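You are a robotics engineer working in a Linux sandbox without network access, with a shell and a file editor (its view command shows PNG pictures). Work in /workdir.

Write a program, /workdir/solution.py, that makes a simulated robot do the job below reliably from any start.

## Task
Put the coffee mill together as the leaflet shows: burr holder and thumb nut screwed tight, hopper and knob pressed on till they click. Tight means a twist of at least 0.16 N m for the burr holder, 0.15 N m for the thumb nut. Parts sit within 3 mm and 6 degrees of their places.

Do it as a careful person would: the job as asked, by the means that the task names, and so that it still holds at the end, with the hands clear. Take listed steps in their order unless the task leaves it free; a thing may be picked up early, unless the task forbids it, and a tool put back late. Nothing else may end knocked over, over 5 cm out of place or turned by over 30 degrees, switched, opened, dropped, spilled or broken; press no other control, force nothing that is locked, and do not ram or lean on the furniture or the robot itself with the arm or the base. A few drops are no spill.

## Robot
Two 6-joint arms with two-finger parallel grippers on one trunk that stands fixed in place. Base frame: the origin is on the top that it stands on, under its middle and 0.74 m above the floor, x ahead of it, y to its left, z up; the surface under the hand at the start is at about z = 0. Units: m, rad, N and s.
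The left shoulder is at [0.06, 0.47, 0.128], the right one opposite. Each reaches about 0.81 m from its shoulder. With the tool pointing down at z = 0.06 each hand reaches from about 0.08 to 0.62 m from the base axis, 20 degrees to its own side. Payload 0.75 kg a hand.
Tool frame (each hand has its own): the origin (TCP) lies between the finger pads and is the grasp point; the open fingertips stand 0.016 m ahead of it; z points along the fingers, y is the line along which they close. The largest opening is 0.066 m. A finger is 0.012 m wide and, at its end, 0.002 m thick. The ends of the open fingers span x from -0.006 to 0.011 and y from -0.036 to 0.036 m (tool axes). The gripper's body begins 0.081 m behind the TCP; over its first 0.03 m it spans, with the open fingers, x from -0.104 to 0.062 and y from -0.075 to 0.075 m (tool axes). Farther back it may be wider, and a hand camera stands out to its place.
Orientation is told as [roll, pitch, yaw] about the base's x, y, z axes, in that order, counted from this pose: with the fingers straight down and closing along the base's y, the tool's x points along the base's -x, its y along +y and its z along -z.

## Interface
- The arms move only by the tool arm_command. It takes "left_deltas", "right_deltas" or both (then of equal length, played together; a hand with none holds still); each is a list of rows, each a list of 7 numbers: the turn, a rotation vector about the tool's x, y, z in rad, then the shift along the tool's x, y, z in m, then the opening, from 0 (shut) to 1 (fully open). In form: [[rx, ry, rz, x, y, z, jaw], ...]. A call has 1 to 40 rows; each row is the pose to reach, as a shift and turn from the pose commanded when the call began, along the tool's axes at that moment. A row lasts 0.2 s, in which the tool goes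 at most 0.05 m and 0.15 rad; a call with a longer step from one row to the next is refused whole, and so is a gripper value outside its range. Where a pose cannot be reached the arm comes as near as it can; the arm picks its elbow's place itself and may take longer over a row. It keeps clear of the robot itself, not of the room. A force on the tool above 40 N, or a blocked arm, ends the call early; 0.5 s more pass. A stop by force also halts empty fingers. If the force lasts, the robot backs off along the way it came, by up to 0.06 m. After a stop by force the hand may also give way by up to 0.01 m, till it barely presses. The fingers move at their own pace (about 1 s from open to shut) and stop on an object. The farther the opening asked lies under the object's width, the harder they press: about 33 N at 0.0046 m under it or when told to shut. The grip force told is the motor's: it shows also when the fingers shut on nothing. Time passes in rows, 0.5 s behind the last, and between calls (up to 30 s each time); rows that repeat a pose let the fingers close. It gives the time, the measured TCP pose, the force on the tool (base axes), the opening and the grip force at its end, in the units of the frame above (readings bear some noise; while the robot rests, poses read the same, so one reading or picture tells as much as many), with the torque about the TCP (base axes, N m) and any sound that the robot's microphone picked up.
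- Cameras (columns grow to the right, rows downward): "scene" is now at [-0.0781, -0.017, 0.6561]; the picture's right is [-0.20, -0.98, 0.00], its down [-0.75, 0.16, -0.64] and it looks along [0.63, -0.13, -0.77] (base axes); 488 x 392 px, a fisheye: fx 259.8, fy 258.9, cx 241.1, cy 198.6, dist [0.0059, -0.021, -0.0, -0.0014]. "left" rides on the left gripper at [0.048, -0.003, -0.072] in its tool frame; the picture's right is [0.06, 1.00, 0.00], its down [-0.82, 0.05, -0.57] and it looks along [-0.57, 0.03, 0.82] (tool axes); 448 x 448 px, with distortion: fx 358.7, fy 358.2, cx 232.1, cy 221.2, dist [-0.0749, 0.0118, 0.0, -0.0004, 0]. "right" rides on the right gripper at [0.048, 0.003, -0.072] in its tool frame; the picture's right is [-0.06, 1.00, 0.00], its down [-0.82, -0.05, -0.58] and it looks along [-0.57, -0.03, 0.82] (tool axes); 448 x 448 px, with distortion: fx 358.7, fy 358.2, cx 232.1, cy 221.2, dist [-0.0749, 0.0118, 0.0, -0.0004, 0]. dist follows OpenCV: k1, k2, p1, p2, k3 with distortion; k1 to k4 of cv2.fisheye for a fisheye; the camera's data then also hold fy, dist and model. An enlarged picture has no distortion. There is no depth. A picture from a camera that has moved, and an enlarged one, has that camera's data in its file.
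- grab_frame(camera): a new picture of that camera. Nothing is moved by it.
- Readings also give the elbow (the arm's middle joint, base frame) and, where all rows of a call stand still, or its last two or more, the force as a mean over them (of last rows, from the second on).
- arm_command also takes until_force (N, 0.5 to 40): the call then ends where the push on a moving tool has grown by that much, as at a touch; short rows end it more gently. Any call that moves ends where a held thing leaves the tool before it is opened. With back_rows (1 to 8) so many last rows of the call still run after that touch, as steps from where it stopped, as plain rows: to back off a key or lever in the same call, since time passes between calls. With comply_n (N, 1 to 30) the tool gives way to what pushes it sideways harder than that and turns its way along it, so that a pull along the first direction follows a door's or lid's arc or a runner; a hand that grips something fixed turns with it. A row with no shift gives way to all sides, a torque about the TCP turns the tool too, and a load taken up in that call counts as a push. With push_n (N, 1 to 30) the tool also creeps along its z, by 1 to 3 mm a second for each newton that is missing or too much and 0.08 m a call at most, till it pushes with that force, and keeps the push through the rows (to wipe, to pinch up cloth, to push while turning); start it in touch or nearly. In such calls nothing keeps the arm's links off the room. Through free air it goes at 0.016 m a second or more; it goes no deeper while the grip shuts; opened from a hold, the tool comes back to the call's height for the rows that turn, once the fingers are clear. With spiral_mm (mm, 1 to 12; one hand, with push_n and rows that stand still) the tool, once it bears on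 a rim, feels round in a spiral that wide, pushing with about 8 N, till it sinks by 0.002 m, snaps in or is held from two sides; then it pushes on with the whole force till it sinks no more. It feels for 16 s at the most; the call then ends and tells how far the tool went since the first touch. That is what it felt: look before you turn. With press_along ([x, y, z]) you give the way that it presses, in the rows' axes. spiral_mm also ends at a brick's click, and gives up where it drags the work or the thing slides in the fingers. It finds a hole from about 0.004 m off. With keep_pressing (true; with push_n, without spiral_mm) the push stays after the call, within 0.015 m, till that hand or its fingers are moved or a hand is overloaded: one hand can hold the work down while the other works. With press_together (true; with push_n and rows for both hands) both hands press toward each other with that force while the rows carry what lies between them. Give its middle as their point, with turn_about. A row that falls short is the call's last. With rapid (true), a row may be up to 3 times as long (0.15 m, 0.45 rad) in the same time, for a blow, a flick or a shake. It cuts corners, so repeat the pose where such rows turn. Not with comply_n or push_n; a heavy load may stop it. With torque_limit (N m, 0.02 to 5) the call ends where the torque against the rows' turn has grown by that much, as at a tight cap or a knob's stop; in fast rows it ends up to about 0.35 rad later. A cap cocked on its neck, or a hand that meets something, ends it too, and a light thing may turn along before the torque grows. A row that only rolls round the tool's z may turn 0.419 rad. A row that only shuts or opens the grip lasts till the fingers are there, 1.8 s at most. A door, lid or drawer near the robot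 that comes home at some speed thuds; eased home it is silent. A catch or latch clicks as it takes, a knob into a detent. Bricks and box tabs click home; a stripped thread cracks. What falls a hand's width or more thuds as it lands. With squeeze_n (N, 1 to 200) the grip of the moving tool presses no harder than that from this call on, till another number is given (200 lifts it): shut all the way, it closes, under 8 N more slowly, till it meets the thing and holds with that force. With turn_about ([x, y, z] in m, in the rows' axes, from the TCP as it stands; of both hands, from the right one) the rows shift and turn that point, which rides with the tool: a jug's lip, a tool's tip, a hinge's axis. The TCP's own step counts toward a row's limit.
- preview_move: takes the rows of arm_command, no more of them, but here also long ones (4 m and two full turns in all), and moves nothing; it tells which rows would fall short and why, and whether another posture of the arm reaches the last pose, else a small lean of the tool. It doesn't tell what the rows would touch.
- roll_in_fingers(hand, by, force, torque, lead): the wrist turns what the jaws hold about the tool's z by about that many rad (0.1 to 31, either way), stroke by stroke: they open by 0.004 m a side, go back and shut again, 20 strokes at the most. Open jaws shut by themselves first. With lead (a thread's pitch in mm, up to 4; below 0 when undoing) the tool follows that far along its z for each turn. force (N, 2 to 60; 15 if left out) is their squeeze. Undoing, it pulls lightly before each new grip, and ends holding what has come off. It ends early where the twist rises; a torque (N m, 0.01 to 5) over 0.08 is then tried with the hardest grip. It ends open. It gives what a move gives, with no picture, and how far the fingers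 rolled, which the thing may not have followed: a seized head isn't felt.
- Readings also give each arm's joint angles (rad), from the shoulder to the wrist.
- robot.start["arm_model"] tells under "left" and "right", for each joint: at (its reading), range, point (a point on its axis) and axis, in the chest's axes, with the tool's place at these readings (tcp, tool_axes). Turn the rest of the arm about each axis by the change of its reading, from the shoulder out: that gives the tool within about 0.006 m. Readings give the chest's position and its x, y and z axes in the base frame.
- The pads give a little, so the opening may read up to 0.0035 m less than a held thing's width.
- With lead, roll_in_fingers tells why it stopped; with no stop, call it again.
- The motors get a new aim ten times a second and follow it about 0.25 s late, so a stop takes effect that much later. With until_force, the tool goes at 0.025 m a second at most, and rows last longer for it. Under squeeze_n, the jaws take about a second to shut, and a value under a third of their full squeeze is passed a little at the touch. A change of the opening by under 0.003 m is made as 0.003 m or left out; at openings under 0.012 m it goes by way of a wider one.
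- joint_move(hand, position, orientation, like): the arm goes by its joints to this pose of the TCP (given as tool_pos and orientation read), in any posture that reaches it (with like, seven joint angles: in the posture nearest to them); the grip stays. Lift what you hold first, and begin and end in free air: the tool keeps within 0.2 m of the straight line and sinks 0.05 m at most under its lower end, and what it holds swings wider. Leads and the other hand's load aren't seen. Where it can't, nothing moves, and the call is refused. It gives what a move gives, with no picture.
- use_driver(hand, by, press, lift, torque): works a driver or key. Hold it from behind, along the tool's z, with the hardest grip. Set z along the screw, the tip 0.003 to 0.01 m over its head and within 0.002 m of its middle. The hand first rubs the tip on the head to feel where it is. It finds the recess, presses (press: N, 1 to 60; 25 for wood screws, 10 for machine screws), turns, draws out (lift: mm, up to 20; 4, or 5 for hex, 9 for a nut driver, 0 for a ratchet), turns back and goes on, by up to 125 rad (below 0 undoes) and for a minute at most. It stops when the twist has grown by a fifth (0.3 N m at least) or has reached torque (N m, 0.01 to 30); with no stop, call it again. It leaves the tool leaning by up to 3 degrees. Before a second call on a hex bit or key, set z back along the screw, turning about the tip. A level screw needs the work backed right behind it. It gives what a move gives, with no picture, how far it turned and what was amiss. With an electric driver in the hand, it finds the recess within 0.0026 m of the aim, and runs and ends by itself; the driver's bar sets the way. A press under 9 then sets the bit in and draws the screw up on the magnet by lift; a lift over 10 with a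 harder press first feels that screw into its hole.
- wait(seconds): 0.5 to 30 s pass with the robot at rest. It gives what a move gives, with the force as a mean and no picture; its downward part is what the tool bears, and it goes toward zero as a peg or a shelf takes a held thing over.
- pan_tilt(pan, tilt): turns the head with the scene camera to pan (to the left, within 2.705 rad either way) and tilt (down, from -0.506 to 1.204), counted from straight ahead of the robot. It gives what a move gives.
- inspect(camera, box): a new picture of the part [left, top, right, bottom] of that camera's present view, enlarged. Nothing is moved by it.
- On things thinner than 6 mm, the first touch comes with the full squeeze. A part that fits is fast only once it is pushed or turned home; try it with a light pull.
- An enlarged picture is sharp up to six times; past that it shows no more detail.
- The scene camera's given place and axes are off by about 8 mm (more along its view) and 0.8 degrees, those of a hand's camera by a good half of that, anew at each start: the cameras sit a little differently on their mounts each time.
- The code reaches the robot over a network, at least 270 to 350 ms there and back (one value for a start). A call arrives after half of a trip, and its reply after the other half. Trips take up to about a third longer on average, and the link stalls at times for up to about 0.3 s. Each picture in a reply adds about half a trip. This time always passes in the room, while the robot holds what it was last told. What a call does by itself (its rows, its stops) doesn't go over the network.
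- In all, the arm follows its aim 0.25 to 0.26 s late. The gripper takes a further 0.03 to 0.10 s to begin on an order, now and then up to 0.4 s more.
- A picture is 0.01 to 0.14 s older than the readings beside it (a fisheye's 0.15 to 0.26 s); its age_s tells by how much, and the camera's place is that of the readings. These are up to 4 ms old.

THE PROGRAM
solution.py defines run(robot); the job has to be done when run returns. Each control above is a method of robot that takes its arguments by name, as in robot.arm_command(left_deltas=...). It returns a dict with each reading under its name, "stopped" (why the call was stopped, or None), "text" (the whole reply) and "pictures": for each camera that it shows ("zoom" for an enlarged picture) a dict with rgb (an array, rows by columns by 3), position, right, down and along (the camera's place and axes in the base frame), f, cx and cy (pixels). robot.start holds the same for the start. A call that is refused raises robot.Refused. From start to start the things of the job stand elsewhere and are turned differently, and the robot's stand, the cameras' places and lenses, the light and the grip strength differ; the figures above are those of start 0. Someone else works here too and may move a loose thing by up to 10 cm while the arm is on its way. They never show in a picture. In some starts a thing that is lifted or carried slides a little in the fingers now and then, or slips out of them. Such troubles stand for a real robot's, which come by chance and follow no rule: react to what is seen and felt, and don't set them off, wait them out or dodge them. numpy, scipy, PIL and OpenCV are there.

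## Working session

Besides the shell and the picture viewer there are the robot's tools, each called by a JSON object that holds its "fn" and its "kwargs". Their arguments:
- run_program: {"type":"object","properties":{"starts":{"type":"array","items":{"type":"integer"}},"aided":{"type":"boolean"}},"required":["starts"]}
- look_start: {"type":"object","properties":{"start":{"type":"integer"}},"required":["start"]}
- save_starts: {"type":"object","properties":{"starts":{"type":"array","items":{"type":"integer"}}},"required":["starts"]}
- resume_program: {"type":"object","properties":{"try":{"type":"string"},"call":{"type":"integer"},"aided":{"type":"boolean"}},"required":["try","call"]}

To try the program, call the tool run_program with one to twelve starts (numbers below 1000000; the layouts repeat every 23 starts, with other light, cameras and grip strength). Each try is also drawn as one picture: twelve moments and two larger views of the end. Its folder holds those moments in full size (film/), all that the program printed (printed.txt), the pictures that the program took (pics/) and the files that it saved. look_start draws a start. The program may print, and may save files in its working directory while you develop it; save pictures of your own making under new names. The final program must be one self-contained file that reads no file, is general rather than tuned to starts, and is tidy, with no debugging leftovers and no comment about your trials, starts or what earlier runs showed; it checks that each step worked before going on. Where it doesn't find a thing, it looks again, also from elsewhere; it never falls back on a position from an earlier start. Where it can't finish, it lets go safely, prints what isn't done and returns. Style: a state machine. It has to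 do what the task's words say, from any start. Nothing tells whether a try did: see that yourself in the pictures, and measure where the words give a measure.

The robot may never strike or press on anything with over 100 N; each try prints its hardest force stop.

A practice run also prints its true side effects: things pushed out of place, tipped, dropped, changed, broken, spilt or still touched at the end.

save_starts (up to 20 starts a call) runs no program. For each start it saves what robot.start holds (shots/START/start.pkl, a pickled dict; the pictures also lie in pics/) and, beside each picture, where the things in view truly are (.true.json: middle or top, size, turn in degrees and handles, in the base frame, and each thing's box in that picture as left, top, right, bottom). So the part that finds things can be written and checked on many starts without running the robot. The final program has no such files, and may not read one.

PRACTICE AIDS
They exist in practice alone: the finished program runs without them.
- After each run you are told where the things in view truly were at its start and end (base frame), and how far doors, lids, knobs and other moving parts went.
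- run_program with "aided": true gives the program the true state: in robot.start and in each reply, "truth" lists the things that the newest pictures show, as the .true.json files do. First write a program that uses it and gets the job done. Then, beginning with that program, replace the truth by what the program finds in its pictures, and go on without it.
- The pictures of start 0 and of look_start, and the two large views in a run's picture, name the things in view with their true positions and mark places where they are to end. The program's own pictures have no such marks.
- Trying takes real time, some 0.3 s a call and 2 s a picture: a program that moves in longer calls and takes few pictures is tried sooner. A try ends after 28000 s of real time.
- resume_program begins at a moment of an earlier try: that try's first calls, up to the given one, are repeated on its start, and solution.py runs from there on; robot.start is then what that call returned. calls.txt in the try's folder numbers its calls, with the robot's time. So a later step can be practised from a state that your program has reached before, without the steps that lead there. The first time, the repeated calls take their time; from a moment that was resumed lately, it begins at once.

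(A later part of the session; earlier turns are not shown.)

View /tmp/m1.png

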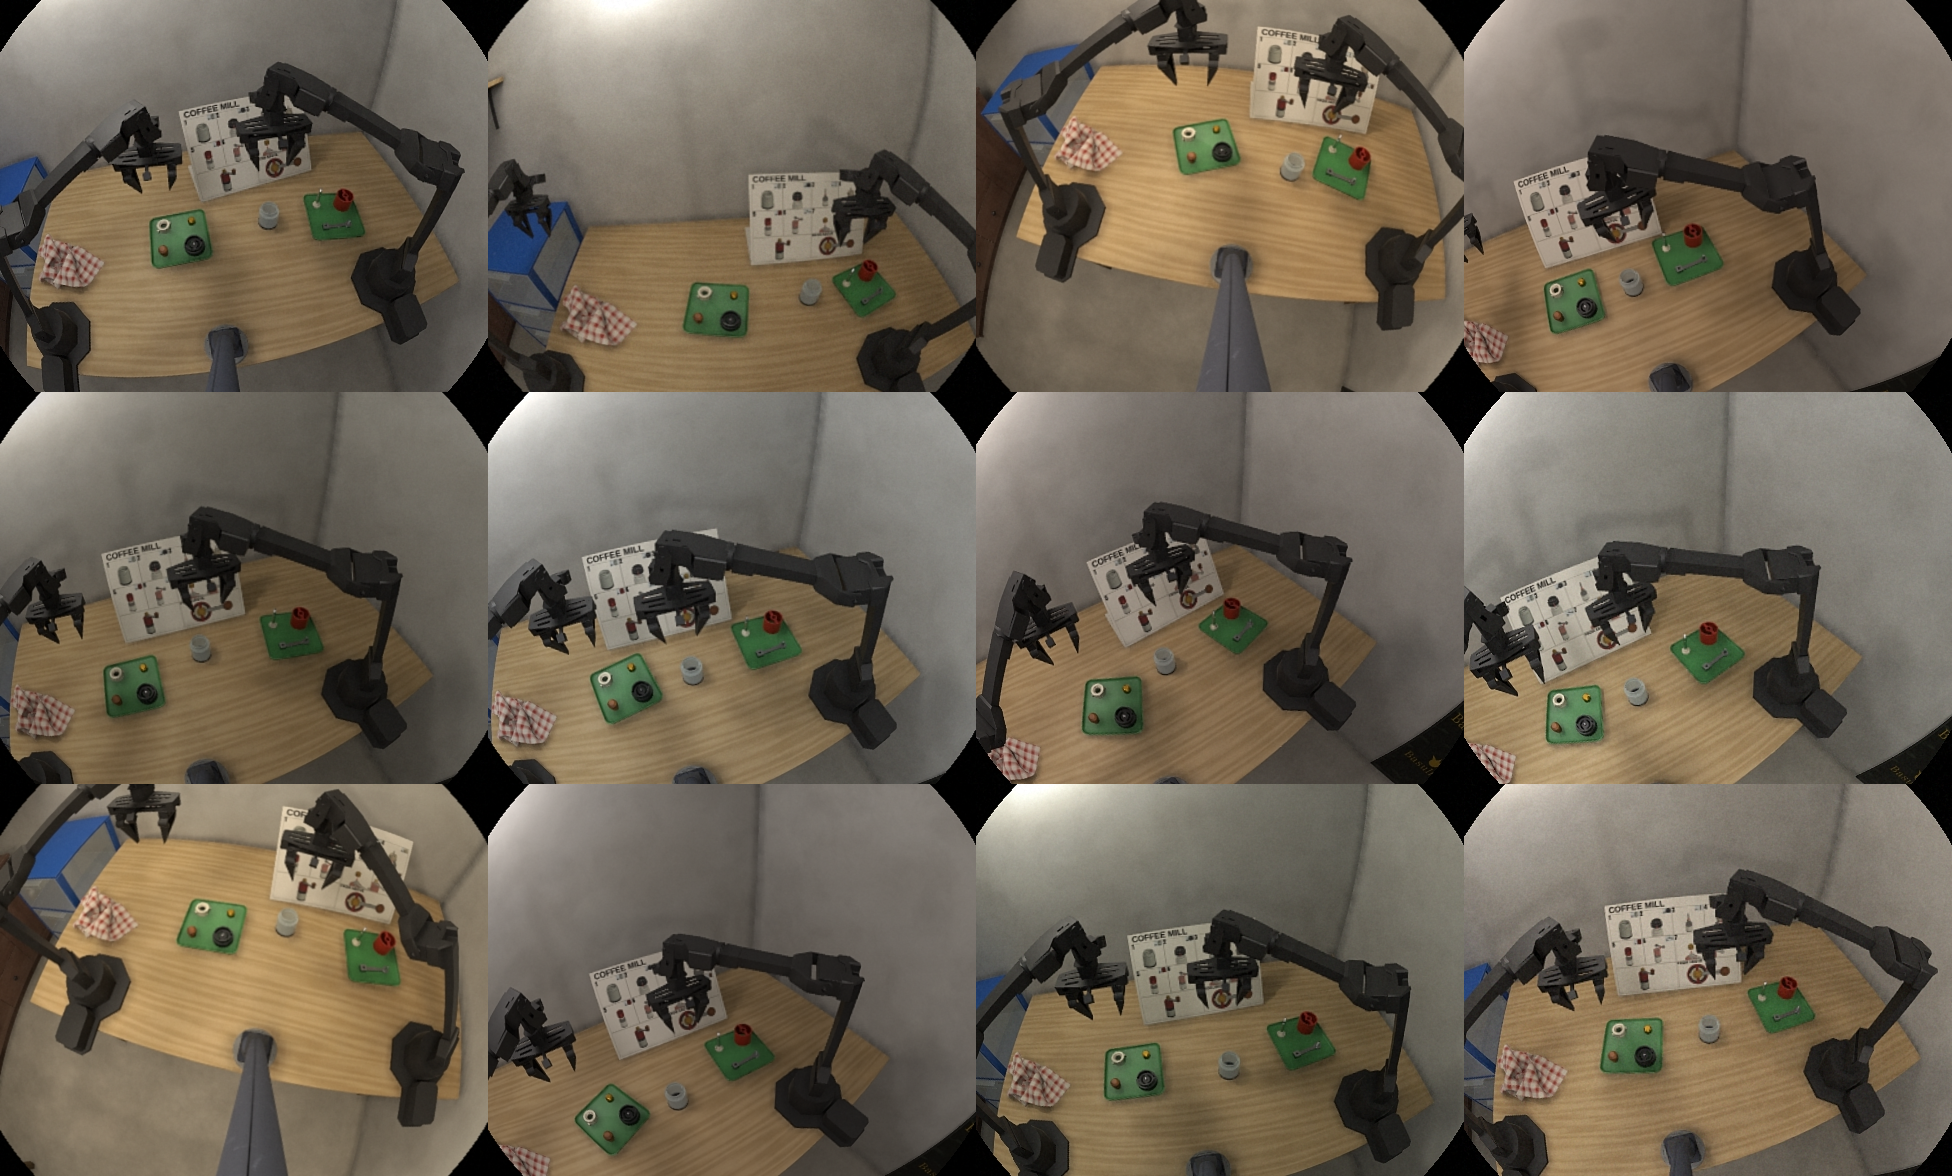

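View /tmp/m2.png

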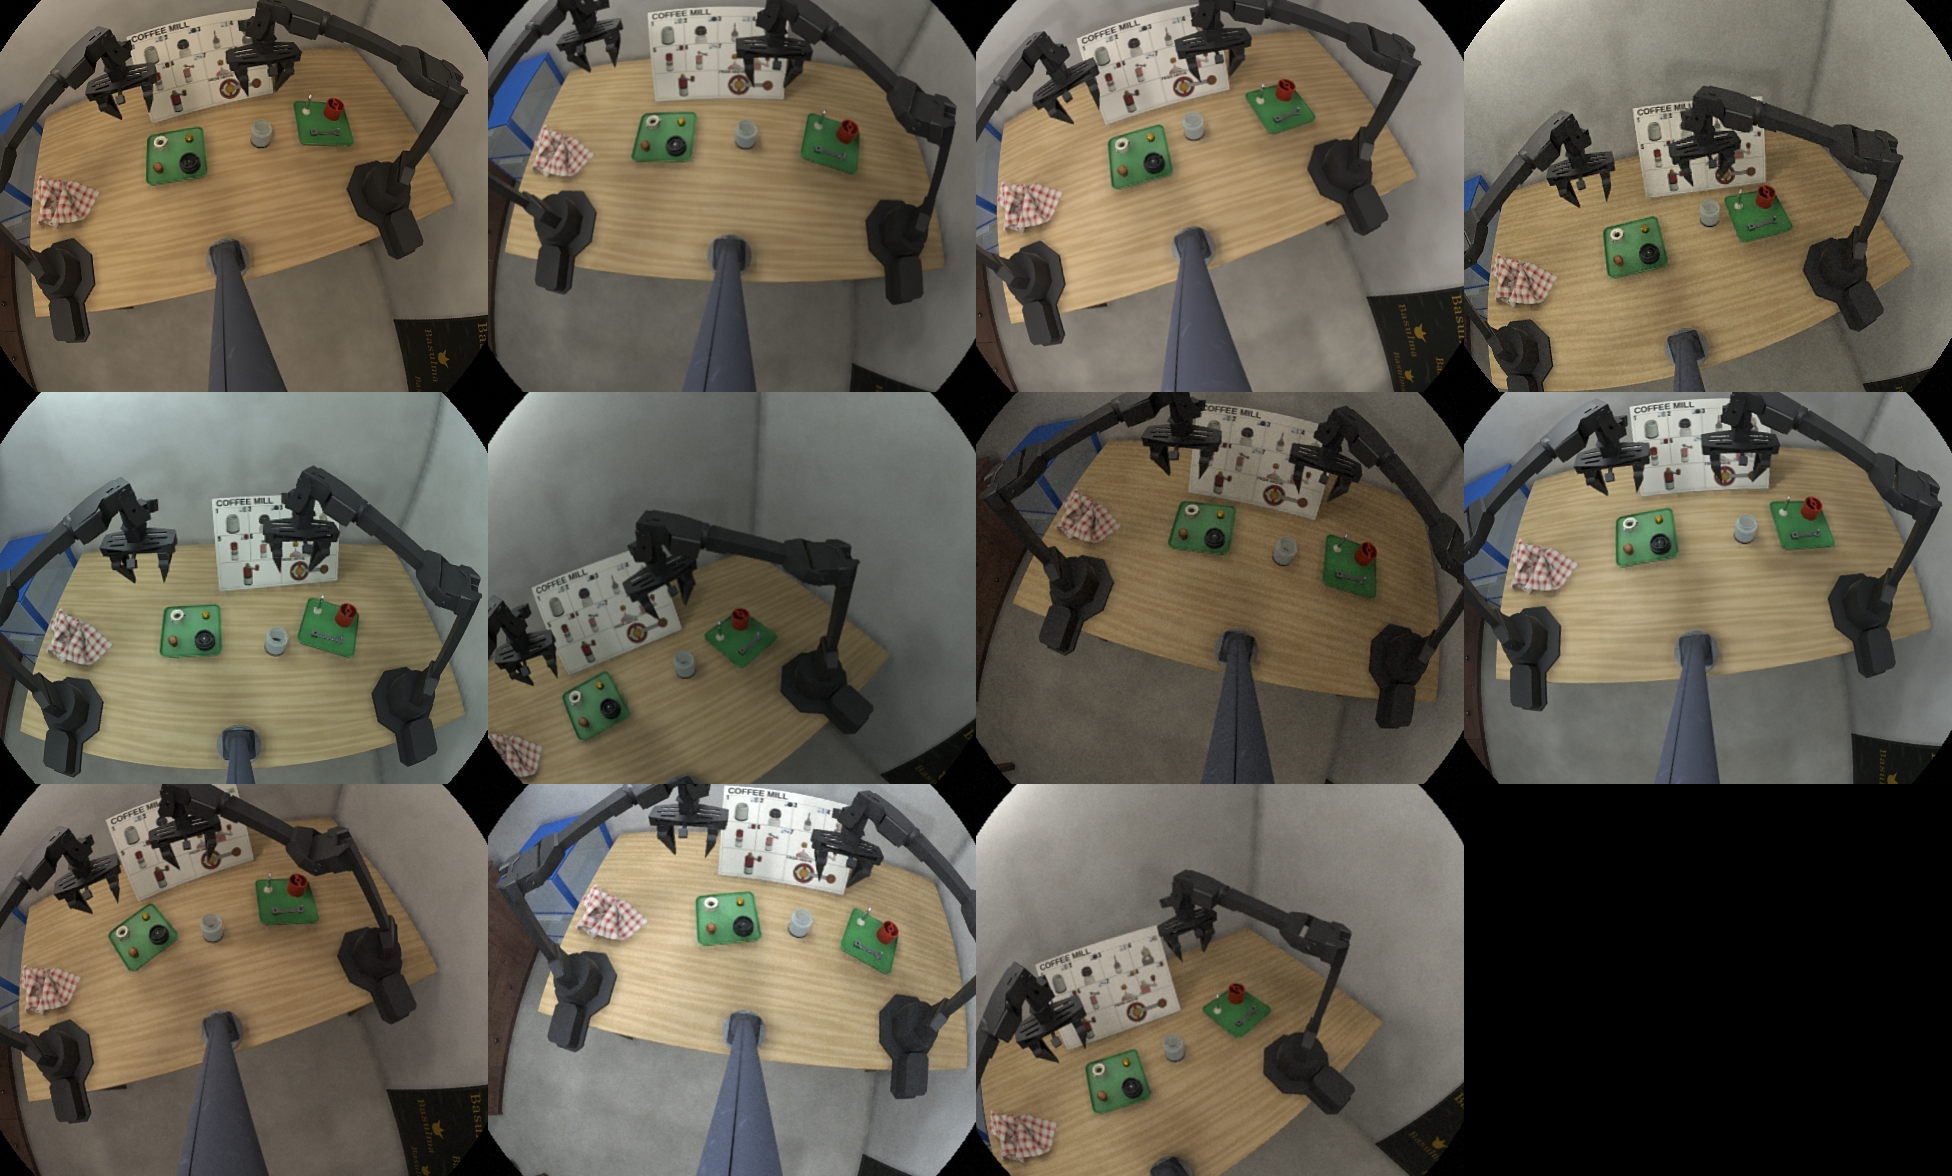

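```bash
cd /workdir; cat > solution.py <<'EOF'
import numpy as np, cv2
from PIL import Image
def run(robot):
    r = robot.pan_tilt(pan=-0.45, tilt=0.68)
    print(r['text'])
    print(r.keys())
    r = robot.joint_move(hand='right', position=[0.25,-0.6,0.3], orientation=[0,0,0])
    print(r['text'])
    r = robot.grab_frame(camera='scene')
    print(r['text'])
    p = r['pictures']['scene']
    Image.fromarray(p['rgb']).save('a_scene.png')
    def proj(P):
        d=np.array(P)-p['position']; x,y,z=d@p['right'],d@p['down'],d@p['along']
        th=np.arctan2(np.hypot(x,y),z); k=th/np.hypot(x,y)
        return p['cx']+p['f']*x*k, p['cy']+p['f']*y*k
    u,v=proj([0.56,-0.344,0.133])
    print(u,v)
    r=robot.inspect(camera='scene', box=[int(u-75),int(v-60),int(u+75),int(v+60)])
    print(r['text'])
    z=r['pictures']['zoom']
    print({k:(v if k!='rgb' else v.shape) for k,v in z.items()})
    Image.fromarray(z['rgb']).save('a_leaf.png')
    for i,(a,b) in enumerate([(-1,-1),(0,-1),(-1,0),(0,0)]):
        r=robot.inspect(camera='scene', box=[int(u+a*66),int(v+b*52),int(u+a*66+70),int(v+b*52+56)])
        Image.fromarray(r['pictures']['zoom']['rgb']).save(f'a_leaf{i}.png')
EOF
```

```text
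(no output)
```

{"fn": "run_program", "kwargs": {"starts": [1], "aided": true}}

```text
start 1: the program ran to its end; ended at 8 s after 8 calls; force stops 0; side effects: none; picture: runs/003_start1/film.png
truly, at the start (base frame, m): coffee mill jar middle [0.334, -0.287, 0.036], turned 151.0 degrees; mill spindle middle [0.359, -0.43, 0.045], turned 104.0 degrees; ring burr middle [0.382, 0.025, 0.015], turned 110.0 degrees; mill crank middle [0.287, -0.5, 0.017], turned -72.0 degrees; burr holder middle [0.282, -0.043, 0.019], turned 80.0 degrees; mill hopper middle [0.378, -0.518, 0.029], turned 104.0 degrees; thumb nut middle [0.371, -0.061, 0.013], turned 80.0 degrees; crank knob middle [0.294, 0.046, 0.021], turned 80.0 degrees; checked tea towel middle [0.309, 0.395, 0.021], its own corners [[0.298, 0.399, 0.001], [0.382, 0.461, 0.001], [0.266, 0.484, 0.001], [0.289, 0.228, 0.001]], 29% lying open; dish tray middle [0.327, -0.489, 0.006], turned -76.0 degrees; leaflet middle [0.579, -0.344, 0.133], turned -92.0 degrees; dish tray middle [0.331, -0.008, 0.006], turned -100.0 degrees
truly, at the end (base frame, m): coffee mill jar middle [0.334, -0.287, 0.036], turned 151.0 degrees; mill spindle middle [0.359, -0.43, 0.045], turned 104.0 degrees; ring burr middle [0.382, 0.025, 0.015], turned 110.0 degrees; mill crank middle [0.287, -0.5, 0.017], turned -72.0 degrees; burr holder middle [0.282, -0.043, 0.019], turned 80.0 degrees; mill hopper middle [0.378, -0.518, 0.029], turned 104.0 degrees; thumb nut middle [0.371, -0.061, 0.013], turned 80.0 degrees; crank knob middle [0.294, 0.046, 0.021], turned 80.0 degrees; checked tea towel middle [0.309, 0.395, 0.021], its own corners [[0.298, 0.399, 0.001], [0.382, 0.461, 0.001], [0.266, 0.484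, 0.001], [0.289, 0.228, 0.001]], 29% lying open; dish tray middle [0.327, -0.489, 0.006], turned -76.0 degrees
t: 1.5
left_tool_pos: [0.3968, 0.4702, 0.2792]
left_orientation: [0.0, 0.011, -0.002]
left_wrist_force: [1.5, -0.5, 0.9]
left_wrist_torque: [-0.01, 0.09, 0.05]
left_grip_width: 0.0661
left_gripper_force: 0.1
left_joint angles: [-0.002, -0.054, 0.0, 1.464, 0.0, 1.744, -0.003]
left_elbow: [0.103, 0.47, 0.4312]
right_tool_pos: [0.3047, -0.3332, 0.2831]
right_orientation: [-0.005, 0.007, 0.0]
right_wrist_force: [-1.4, 0.4, -1.0]
right_wrist_torque: [0.0, -0.04, 0.01]
right_grip_width: 0.0661
right_gripper_force: 0.1
right_joint angles: [0.51, -0.241, 0.0, 1.646, 0.0, 1.745, 0.51]
right_elbow: [0.0479, -0.4769, 0.434]
chest position: [0.0, -0.0001, 0.1279]
chest axes: [[1.0, 0.0, 0.0], [0.0, 1.0, 0.0], [0.0, 0.0, 1.0]]
head pan, tilt: [-0.449, 0.681]
dict_keys(['stopped', 'text', 't', 'left_tool_pos', 'left_orientation', 'left_wrist_force', 'left_wrist_torque', 'left_grip_width', 'left_gripper_force', 'left_joint angles', 'left_elbow', 'right_tool_pos', 'right_orientation', 'right_wrist_force', 'right_wrist_torque', 'right_grip_width', 'right_gripper_force', 'right_joint angles', 'right_elbow', 'chest position', 'chest axes', 'head pan, tilt', 'truth', 'pictures'])
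t: 3.8
left_tool_pos: [0.3967, 0.4702, 0.279]
left_orientation: [-0.002, 0.011, -0.002]
left_wrist_force: [1.3, 0.5, 1.2]
left_wrist_torque: [-0.01, -0.02, 0.0]
left_grip_width: 0.0661
left_gripper_force: 0.0
left_joint angles: [-0.002, -0.056, 0.0, 1.466, 0.0, 1.744, -0.003]
left_elbow: [0.103, 0.47, 0.4312]
right_tool_pos: [0.2545, -0.601, 0.2956]
right_orientation: [0.007, 0.011, 0.002]
right_wrist_force: [3.8, -1.5, 1.7]
right_wrist_torque: [-0.04, -0.12, -0.02]
right_grip_width: 0.0661
right_gripper_force: 0.0
right_joint angles: [-0.592, -0.379, 0.0, 1.726, 0.0, 1.808, -0.595]
right_elbow: [0.0139, -0.4391, 0.4289]
chest position: [0.0, -0.0001, 0.1279]
chest axes: [[1.0, 0.0, 0.0], [0.0, 1.0, 0.0], [0.0, 0.0, 1.0]]
head pan, tilt: [-0.449, 0.681]
taken
240.3493386453762 191.7304779388112
3.09 times; it has an f, cx and cy of its own
{'position': array([-0.0755, -0.0407,  0.6732]), 'right': array([-0.434 , -0.9009,  0.    ]), 'down': array([-0.5671,  0.2732, -0.7771]), 'along': array([ 0.7001, -0.3372, -0.6294]), 'f': 802.7, 'cx': 247.4, 'cy': 269.3, 'age_s': 0.257, 'rgb': (488, 488, 3)}
```

```bash
cd /workdir; ls -R runs/003_start1 | head -50; cat runs/003_start1/calls.txt; python3 -c "
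from PIL import Image
import glob
d='runs/003_start1/'
ims=[Image.open(glob.glob(d+f'**/a_leaf{i}.png',recursive=True)[0]) for i in range(4)]
print([i.size for i in ims])
w,h=ims[0].size
W=Image.new('RGB',(w*2,h*2))
for i,im in enumerate(ims): W.paste(im,(w*(i%2),h*(i//2)))
W.resize((w*3,h*3),Image.LANCZOS).save('/tmp/m1.png')
"
```

```text
runs/003_start1:
a_leaf.png
a_leaf0.png
a_leaf1.png
a_leaf2.png
a_leaf3.png
a_scene.png
calls.txt
film
film.png
pics
printed.txt
solution.py

runs/003_start1/film:
00_0s.png
01_0s.png
02_0s.png
03_4s.png
04_4s.png
05_4s.png
06_4s.png
07_4s.png
08_4s.png
09_8s.png
10_8s.png
11_8s.png

runs/003_start1/pics:
000_left.json
000_left.png
000_right.json
000_right.png
000_scene.json
000_scene.png
003_scene.json
003_scene.png
004_zoom.json
004_zoom.png
005_zoom.json
005_zoom.png
006_zoom.json
006_zoom.png
007_zoom.json
007_zoom.png
008_zoom.json
008_zoom.png
1 1.5 s pan_tilt
2 3.8 s joint_move
3 4.1 s grab_frame
4 4.7 s inspect
5 5.3 s inspect
6 6.0 s inspect
7 6.6 s inspect
8 7.3 s inspect
[(488, 488), (488, 488), (488, 488), (488, 488)]
```

View /tmp/m1.png

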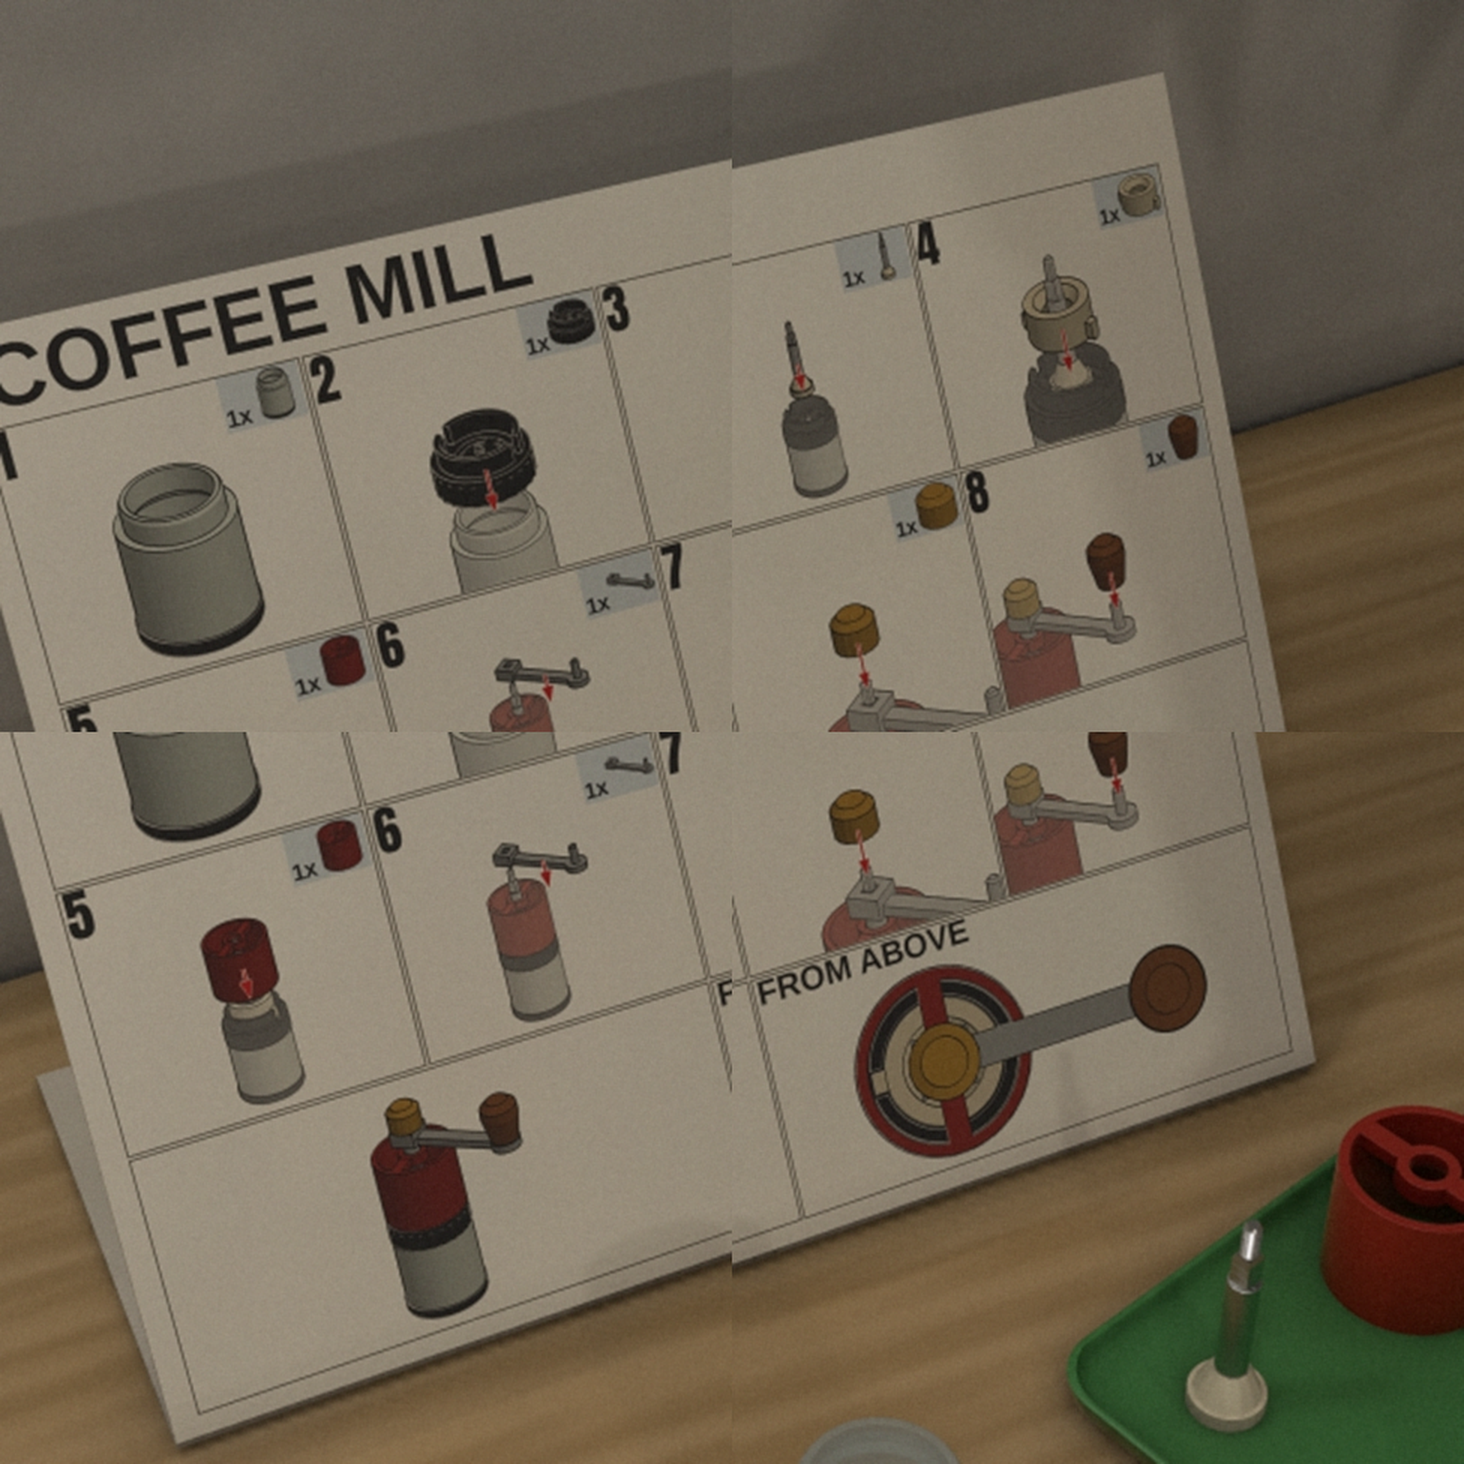

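```bash
cd /workdir; mkdir -p dev; cat > dev/base0.py <<'EOF'
import numpy as np, cv2, pickle
from PIL import Image
from scipy.spatial.transform import Rotation as Rot
R0=np.diag([-1.,1,-1])
def rot_of(o): return Rot.from_euler('xyz',o).as_matrix()@R0
def ori_of(R): return Rot.from_matrix(R@R0.T).as_euler('xyz')
def proj(p,P):
    d=np.array(P)-p['position']; x,y,z=d@p['right'],d@p['down'],d@p['along']
    if p.get('model')=='fisheye':
        th=np.arctan2(np.hypot(x,y),z); k=th/np.hypot(x,y)
        return p['cx']+p['f']*x*k, p['cy']+p['f']*y*k
    return p['cx']+p['f']*x/z, p['cy']+p['f']*y/z
EOF
cat dev/base0.py > solution.py; cat >> solution.py <<'EOF'
def run(robot):
    T={t['name']:t for t in robot.start['truth']}
    print(robot.start['truth'])
    for hand,names in (('left',['burr holder','ring burr','thumb nut','crank knob']),('right',['mill spindle','mill hopper','mill crank','coffee mill jar'])):
        for n in names:
            c=np.array(T[n]['centre'])
            for k,(pitch,dist) in enumerate([(0.55,0.2),(-0.25,0.2)]):
                R=rot_of([0,pitch,0])
                cam=np.array([0.048,0,-0.072]); al=np.array([-0.57,0,0.82])
                pos=c-R@(cam+al*dist)
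                try:
                    r=robot.joint_move(hand=hand,position=list(pos),orientation=[0,pitch,0])
                except robot.Refused as e:
                    print(n,k,'refused',e); continue
                r=robot.grab_frame(camera=hand)
                p=r['pictures'][hand]
                u,v=proj(p,c)
                s=int(max(T[n]['size'])/dist*358*0.5+22)
                r=robot.inspect(camera=hand,box=[int(u-s),int(v-s),int(u+s),int(v+s)])
                Image.fromarray(r['pictures']['zoom']['rgb']).save(f'v_{n.replace(" ","_")}_{k}.png')
        robot.joint_move(hand=hand,position=[0.3,0.35 if hand=='left' else -0.35,0.3],orientation=[0,0,0])
EOF
```

```text
(no output)
```

{"fn": "run_program", "kwargs": {"starts": [2], "aided": true}}

```text
start 2: the program ran to its end; ended at 54 s after 50 calls; force stops 0; side effects: none; picture: runs/004_start2/film.png
truly, at the start (base frame, m): coffee mill jar middle [0.295, -0.132, 0.036], turned 67.0 degrees; mill spindle middle [0.403, -0.272, 0.045], turned 73.0 degrees; ring burr middle [0.372, 0.181, 0.015], turned 142.0 degrees; mill crank middle [0.305, -0.294, 0.017], turned -103.0 degrees; burr holder middle [0.323, 0.071, 0.019], turned 112.0 degrees; mill hopper middle [0.373, -0.357, 0.029], turned 73.0 degrees; thumb nut middle [0.407, 0.102, 0.013], turned 112.0 degrees; crank knob middle [0.286, 0.153, 0.021], turned 112.0 degrees; dish tray middle [0.346, 0.125, 0.006], turned -68.0 degrees; dish tray middle [0.345, -0.306, 0.006], turned -107.0 degrees; leaflet middle [0.592, -0.2, 0.133], turned -86.0 degrees
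truly, at the end (base frame, m): coffee mill jar middle [0.295, -0.132, 0.036], turned 67.0 degrees; mill spindle middle [0.403, -0.272, 0.045], turned 73.0 degrees; ring burr middle [0.372, 0.181, 0.015], turned 142.0 degrees; mill crank middle [0.305, -0.294, 0.017], turned -103.0 degrees; burr holder middle [0.323, 0.071, 0.019], turned 112.0 degrees; mill hopper middle [0.373, -0.357, 0.029], turned 73.0 degrees; thumb nut middle [0.407, 0.102, 0.013], turned 112.0 degrees; crank knob middle [0.286, 0.153, 0.021], turned 112.0 degrees; dish tray middle [0.345, -0.306, 0.006], turned -107.0 degrees; checked tea towel middle [0.309, 0.545, 0.021], its own corners [[0.298, 0.549, 0.001], [0.382, 0.611, 0.001], [0.266, 0.634, 0.001], [0.289, 0.378, 0.001]], 29% lying open; dish tray middle [0.346, 0.125, 0.006], turned -68.0 degrees; leaflet middle [0.592, -0.2, 0.133], turned -86.0 degrees
[{'name': 'coffee mill jar', 'centre': [0.295, -0.132, 0.036], 'size': [0.06, 0.06, 0.072], 'yaw': 67.0, 'tilt': 0, 'foot_top_z': [0.0, 0.072]}, {'name': 'mill spindle', 'centre': [0.403, -0.272, 0.045], 'size': [0.025, 0.025, 0.083], 'yaw': 73.0, 'tilt': 0, 'foot_top_z': [0.004, 0.087]}, {'name': 'ring burr', 'centre': [0.372, 0.181, 0.015], 'size': [0.049, 0.039, 0.022], 'yaw': 142.0, 'tilt': 0, 'foot_top_z': [0.004, 0.026]}, {'name': 'mill crank', 'centre': [0.305, -0.294, 0.017], 'size': [0.1, 0.022, 0.026], 'yaw': -103.0, 'tilt': 0, 'foot_top_z': [0.004, 0.03]}, {'name': 'burr holder', 'centre': [0.323, 0.071, 0.019], 'size': [0.058, 0.058, 0.029], 'yaw': 112.0, 'tilt': 0, 'foot_top_z': [0.004, 0.033]}, {'name': 'mill hopper', 'centre': [0.373, -0.357, 0.029], 'size': [0.058, 0.058, 0.05], 'yaw': 73.0, 'tilt': 0, 'foot_top_z': [0.004, 0.054]}, {'name': 'thumb nut', 'centre': [0.407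, 0.102, 0.013], 'size': [0.024, 0.024, 0.018], 'yaw': 112.0, 'tilt': 0, 'foot_top_z': [0.004, 0.022]}, {'name': 'crank knob', 'centre': [0.286, 0.153, 0.021], 'size': [0.028, 0.028, 0.033], 'yaw': 112.0, 'tilt': 0, 'foot_top_z': [0.004, 0.037]}, {'name': 'dish tray', 'centre': [0.346, 0.125, 0.006], 'size': [0.18, 0.18, 0.012], 'yaw': -68.0, 'tilt': 0, 'foot_top_z': [0.0, 0.012]}, {'name': 'dish tray', 'centre': [0.345, -0.306, 0.006], 'size': [0.18, 0.18, 0.012], 'yaw': -107.0, 'tilt': 0, 'foot_top_z': [0.0, 0.012]}, {'name': 'leaflet', 'centre': [0.592, -0.2, 0.133], 'size': [0.42, 0.193, 0.265], 'yaw': -86.0, 'tilt': 0, 'foot_top_z': [0.0, 0.265]}]
```

```bash
cd /workdir; cat > dev/mont.py <<'EOF'
import sys,glob
from PIL import Image, ImageDraw
# usage: mont.py out cols size files...
out=sys.argv[1]; cols=int(sys.argv[2]); size=int(sys.argv[3]); fs=sys.argv[4:]
rows=(len(fs)+cols-1)//cols
W=Image.new('RGB',(cols*size,rows*size))
for i,f in enumerate(fs):
    im=Image.open(f).convert('RGB'); s=size/max(im.size); im=im.resize((int(im.size[0]*s),int(im.size[1]*s)),Image.LANCZOS)
    ImageDraw.Draw(im).text((3,3),'/'.join(f.split('/')[-2:])[-44:],fill=(255,255,0))
    W.paste(im,((i%cols)*size,(i//cols)*size))
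W.save(out)
EOF
python3 dev/mont.py /tmp/m1.png 4 448 runs/004_start2/v_*.png
```

```text
(no output)
```

View /tmp/m1.png

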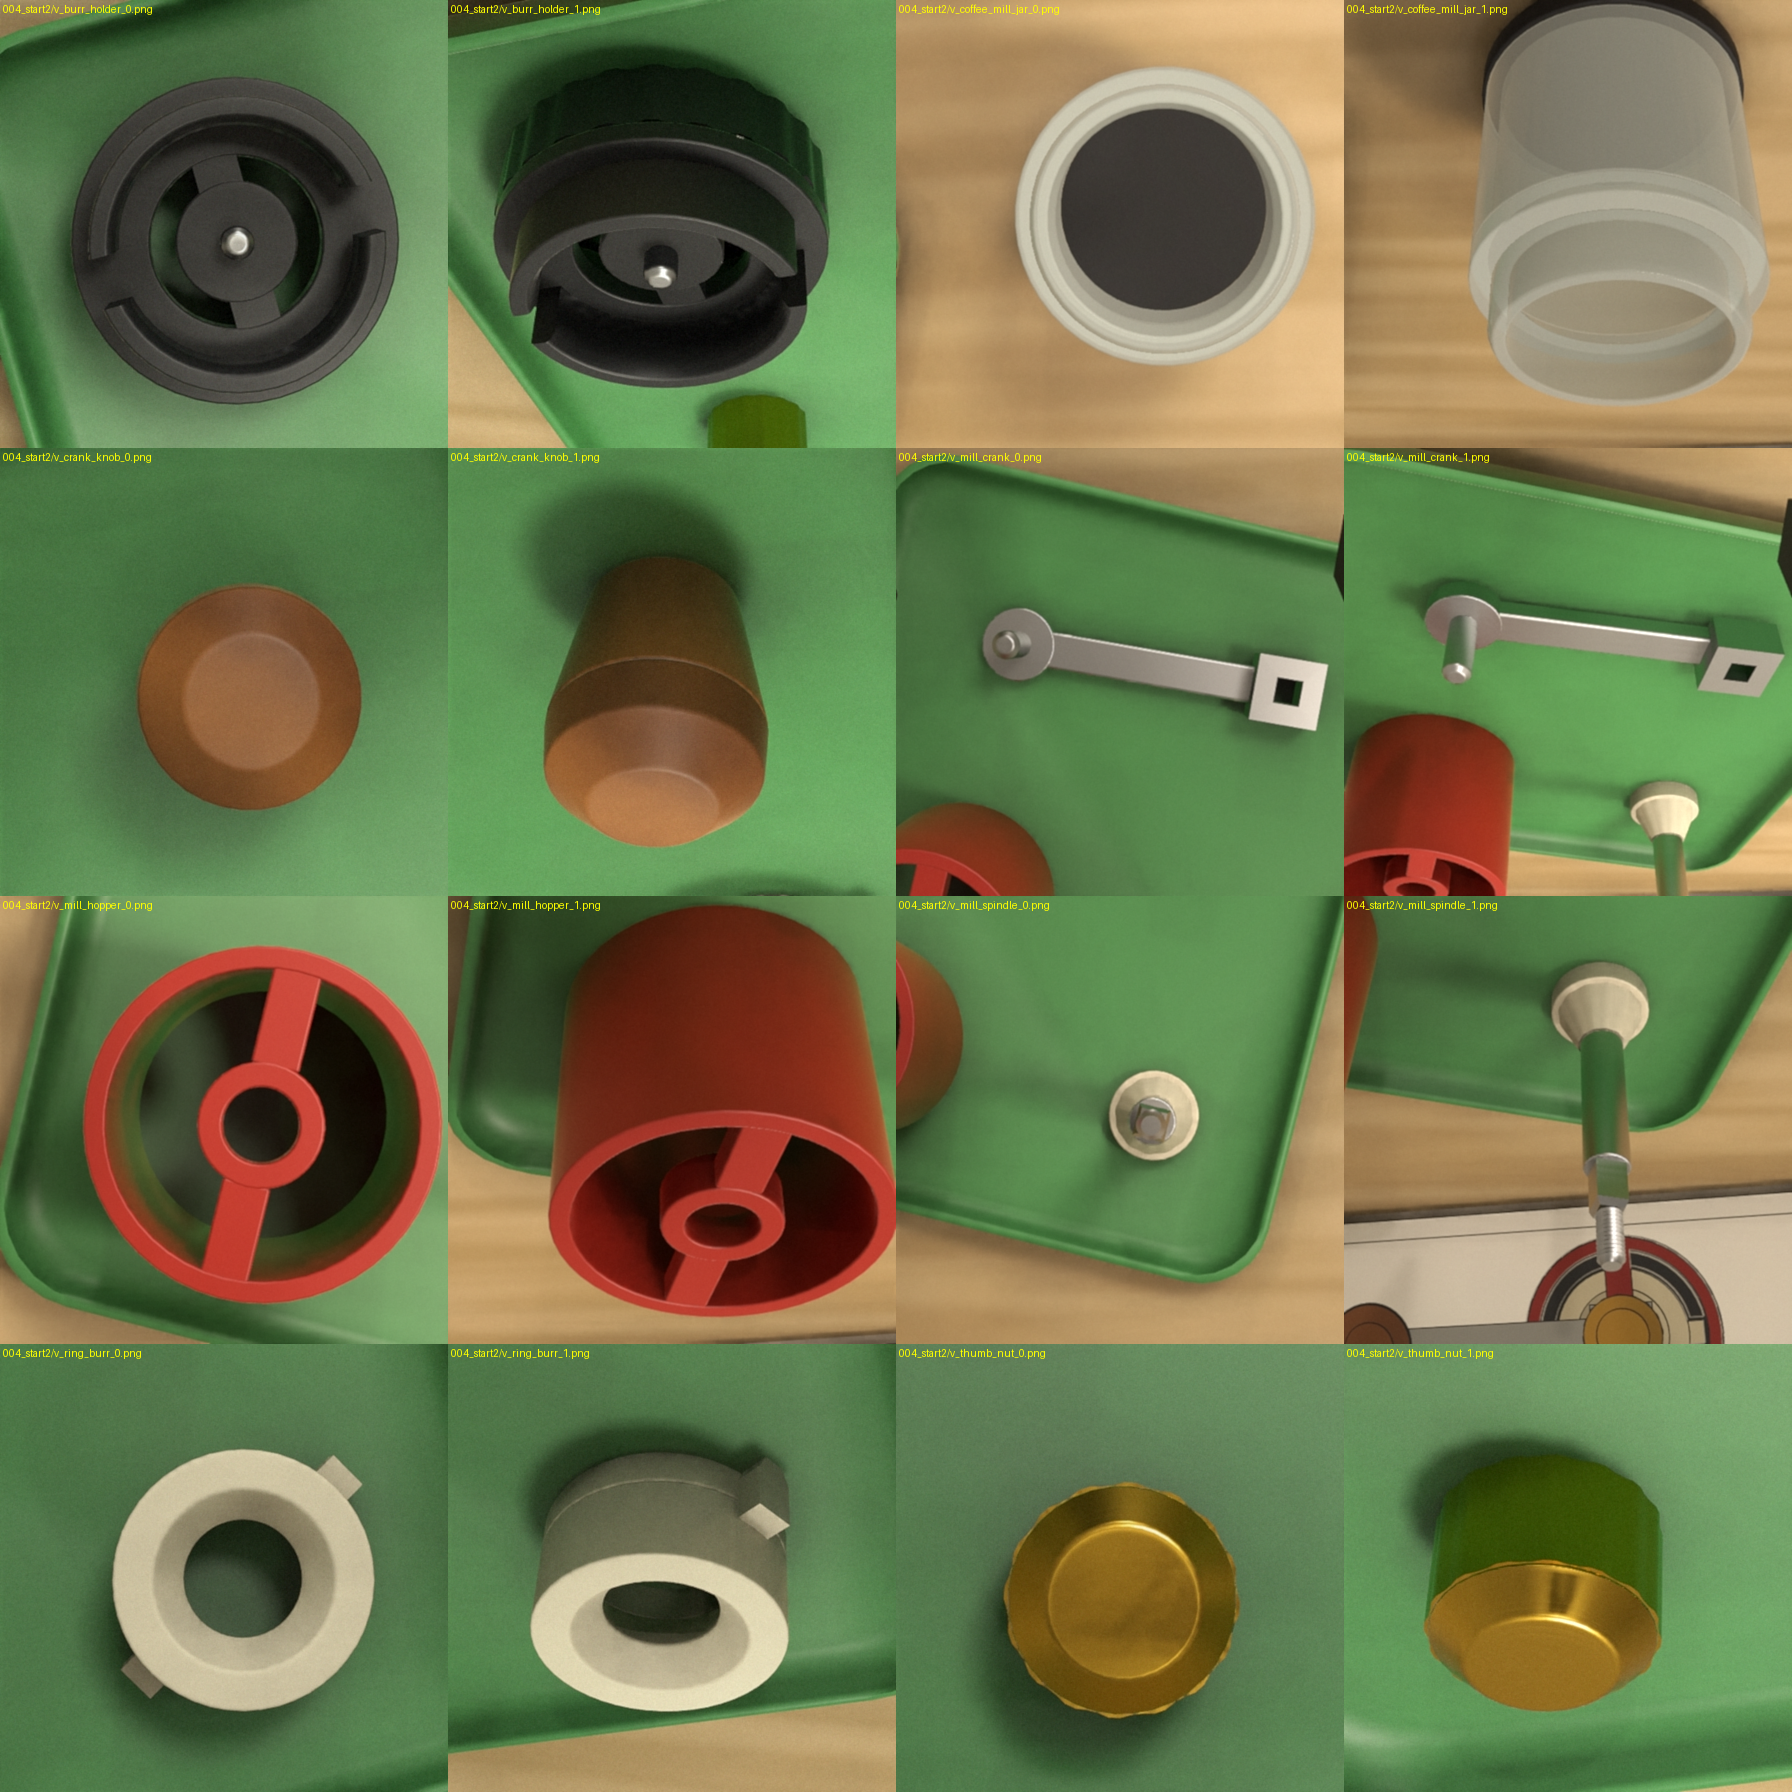

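```bash
cd /workdir; cat dev/base0.py > solution.py; cat >> solution.py <<'EOF'
def run(robot):
    np.set_printoptions(precision=1,suppress=True,linewidth=200)
    r=robot.joint_move(hand='left',position=[0.25,0.4,0.3],orientation=[0,0,0])
    P=np.array([0.2,0,0.2])
    r=robot.joint_move(hand='right',position=list(P),orientation=[0,0,0])
    cmd=P.copy()
    q0=np.array(r['right_joint angles'])
    print(q0*1000)
    def show(r,tag):
        print(tag,r['t'],'cmd',(cmd-P)*1000,'pos',(np.array(r['right_tool_pos'])-P)*1000,'ori',np.degrees(r['right_orientation']),'dq',(np.array(r['right_joint angles'])-q0)[[0,1,3,4,5,6]]*1000,'F',r['right_wrist_force'],list(r['pictures']))
    show(r,'jm')
    r=robot.wait(seconds=3); show(r,'w')
    for ax in range(3):
        for s in [2]*4+[-2]*8+[2]*4:
            d=np.zeros(3); d[ax]=s/1000
            cmd+=d
            r=robot.arm_command(right_deltas=[[0,0,0,*(R0.T@d),1]])
            show(r,'')
        r=robot.wait(seconds=5); show(r,'w')
    print(r['text'])
EOF
```

```text
(no output)
```

{"fn": "run_program", "kwargs": {"starts": [2], "aided": false}}

```text
start 2: the program ran to its end; ended at 76 s after 54 calls; force stops 0; side effects: none; picture: runs/005_start2/film.png
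truly, at the start (base frame, m): coffee mill jar middle [0.295, -0.132, 0.036], turned 67.0 degrees; mill spindle middle [0.403, -0.272, 0.045], turned 73.0 degrees; ring burr middle [0.372, 0.181, 0.015], turned 142.0 degrees; mill crank middle [0.305, -0.294, 0.017], turned -103.0 degrees; burr holder middle [0.323, 0.071, 0.019], turned 112.0 degrees; mill hopper middle [0.373, -0.357, 0.029], turned 73.0 degrees; thumb nut middle [0.407, 0.102, 0.013], turned 112.0 degrees; crank knob middle [0.286, 0.153, 0.021], turned 112.0 degrees; dish tray middle [0.346, 0.125, 0.006], turned -68.0 degrees; dish tray middle [0.345, -0.306, 0.006], turned -107.0 degrees; leaflet middle [0.592, -0.2, 0.133], turned -86.0 degrees
truly, at the end (base frame, m): coffee mill jar middle [0.295, -0.132, 0.036], turned 67.0 degrees; mill spindle middle [0.403, -0.272, 0.045], turned 73.0 degrees; ring burr middle [0.372, 0.181, 0.015], turned 142.0 degrees; mill crank middle [0.305, -0.294, 0.017], turned -103.0 degrees; burr holder middle [0.323, 0.071, 0.019], turned 112.0 degrees; mill hopper middle [0.373, -0.357, 0.029], turned 73.0 degrees; thumb nut middle [0.407, 0.102, 0.013], turned 112.0 degrees; crank knob middle [0.286, 0.153, 0.021], turned 112.0 degrees; dish tray middle [0.346, 0.125, 0.006], turned -68.0 degrees; checked tea towel middle [0.309, 0.545, 0.021], its own corners [[0.298, 0.549, 0.001], [0.382, 0.611, 0.001], [0.266, 0.634, 0.001], [0.289, 0.378, 0.001]], 29% lying open; dish tray middle [0.345, -0.306, 0.006], turned -107.0 degrees; leaflet middle [0.592, -0.2, 0.133], turned -86.0 degrees
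1] dq [  3.  13. -33.   0.  19.   4.] F [-3.0, -8.3, -3.4] []
 58.0 cmd [0. 0. 6.] pos [ 0.2 -1.1 -0.9] ori [-1.   0.2  0.1] dq [  3.  13. -35.   0.  19.   4.] F [-0.6, -1.5, 1.0] []
 59.0 cmd [0. 0. 4.] pos [ 0.6 -0.  -1.5] ori [-0.6  0.1  0.1] dq [  3.  13. -33.   0.  12.   4.] F [1.0, 1.4, 2.6] []
 60.1 cmd [0. 0. 2.] pos [ 0.5  0.2 -4.1] ori [-0.7  0.2  0.1] dq [  3.  13. -26.   0.   5.   4.] F [0.8, 3.3, 3.3] []
 61.1 cmd [0. 0. 0.] pos [ 0.5  0.2 -6.6] ori [-0.9  0.2  0.1] dq [  3.  13. -17.   0.  -2.   4.] F [1.6, 3.8, 2.0] []
 62.2 cmd [ 0.  0. -2.] pos [ 0.4  0.3 -8.8] ori [-0.8  0.2  0.1] dq [  3.  13. -10.   0.  -9.   4.] F [1.3, 3.0, 2.3] []
 63.2 cmd [ 0.  0. -4.] pos [  0.5   0.7 -11.6] ori [-0.9  0.2  0.1] dq [  3.  13.  -2.   0. -17.   4.] F [1.4, 2.9, 3.1] []
 64.2 cmd [ 0.  0. -6.] pos [  0.5   1.  -12.8] ori [-0.8  0.2  0.1] dq [  3.  13.   2.   0. -23.   4.] F [1.7, 3.7, 1.7] []
 65.4 cmd [ 0.  0. -8.] pos [  0.6   0.1 -17.3] ori [-1.1  0.3  0.1] dq [  3.  14.  18.   0. -31.   4.] F [1.4, 4.7, 2.2] []
 66.4 cmd [ 0.  0. -6.] pos [  0.6  -0.  -17.4] ori [-1.2  0.3  0.1] dq [  3.  14.  18.   0. -31.   4.] F [-1.2, -2.1, -1.6] []
 67.5 cmd [ 0.  0. -4.] pos [  0.   -1.2 -17. ] ori [-1.5  0.4  0.1] dq [  3.  14.  16.   0. -24.   4.] F [-0.9, -6.4, -3.6] []
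 68.5 cmd [ 0.  0. -2.] pos [ -0.1  -1.6 -14.8] ori [-1.5  0.4  0.1] dq [  3.  14.   9.   0. -16.   5.] F [-1.8, -5.7, -3.5] []
 69.5 cmd [0. 0. 0.] pos [  0.1  -0.9 -11.4] ori [-1.3  0.3  0.1] dq [ 3. 14. -2.  0. -9.  5.] F [-2.6, -5.8, -3.7] []
w 75.4 cmd [0. 0. 0.] pos [  0.1  -0.3 -10.3] ori [-1.2  0.3  0.1] dq [ 3. 14. -5.  0. -7.  5.] F [-1.3, -3.0, -2.7] []
t: 75.4
left_tool_pos: [0.2504, 0.3996, 0.2975]
left_orientation: [0.005, 0.008, 0.0]
left_wrist_force: [0.1, 0.5, -0.9]
left_mean force: [-0.29, 0.25, -0.64]
left_wrist_torque: [-0.03, -0.06, 0.0]
left_grip_width: 0.0661
left_gripper_force: 0.1
left_joint angles: [0.354, -0.478, 0.0, 1.794, -0.002, 1.836, 0.354]
left_elbow: [-0.0198, 0.5, 0.4221]
right_tool_pos: [0.2001, -0.0003, 0.1897]
right_orientation: [-0.021, 0.005, 0.002]
right_wrist_force: [-1.3, -3.0, -2.7]
right_mean force: [-1.16, -4.52, -2.25]
right_wrist_torque: [0.06, 0.0, 0.01]
right_grip_width: 0.0661
right_gripper_force: 0.1
right_joint angles: [1.281, 0.497, 0.0, 0.988, 0.0, 1.679, 1.279]
right_elbow: [0.116, -0.2831, 0.363]
chest position: [-0.0001, -0.0001, 0.128]
chest axes: [[1.0, 0.0, 0.0], [0.0, 1.0, 0.0], [0.0, 0.0, 1.0]]
head pan, tilt: [0.154, 1.147]
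```

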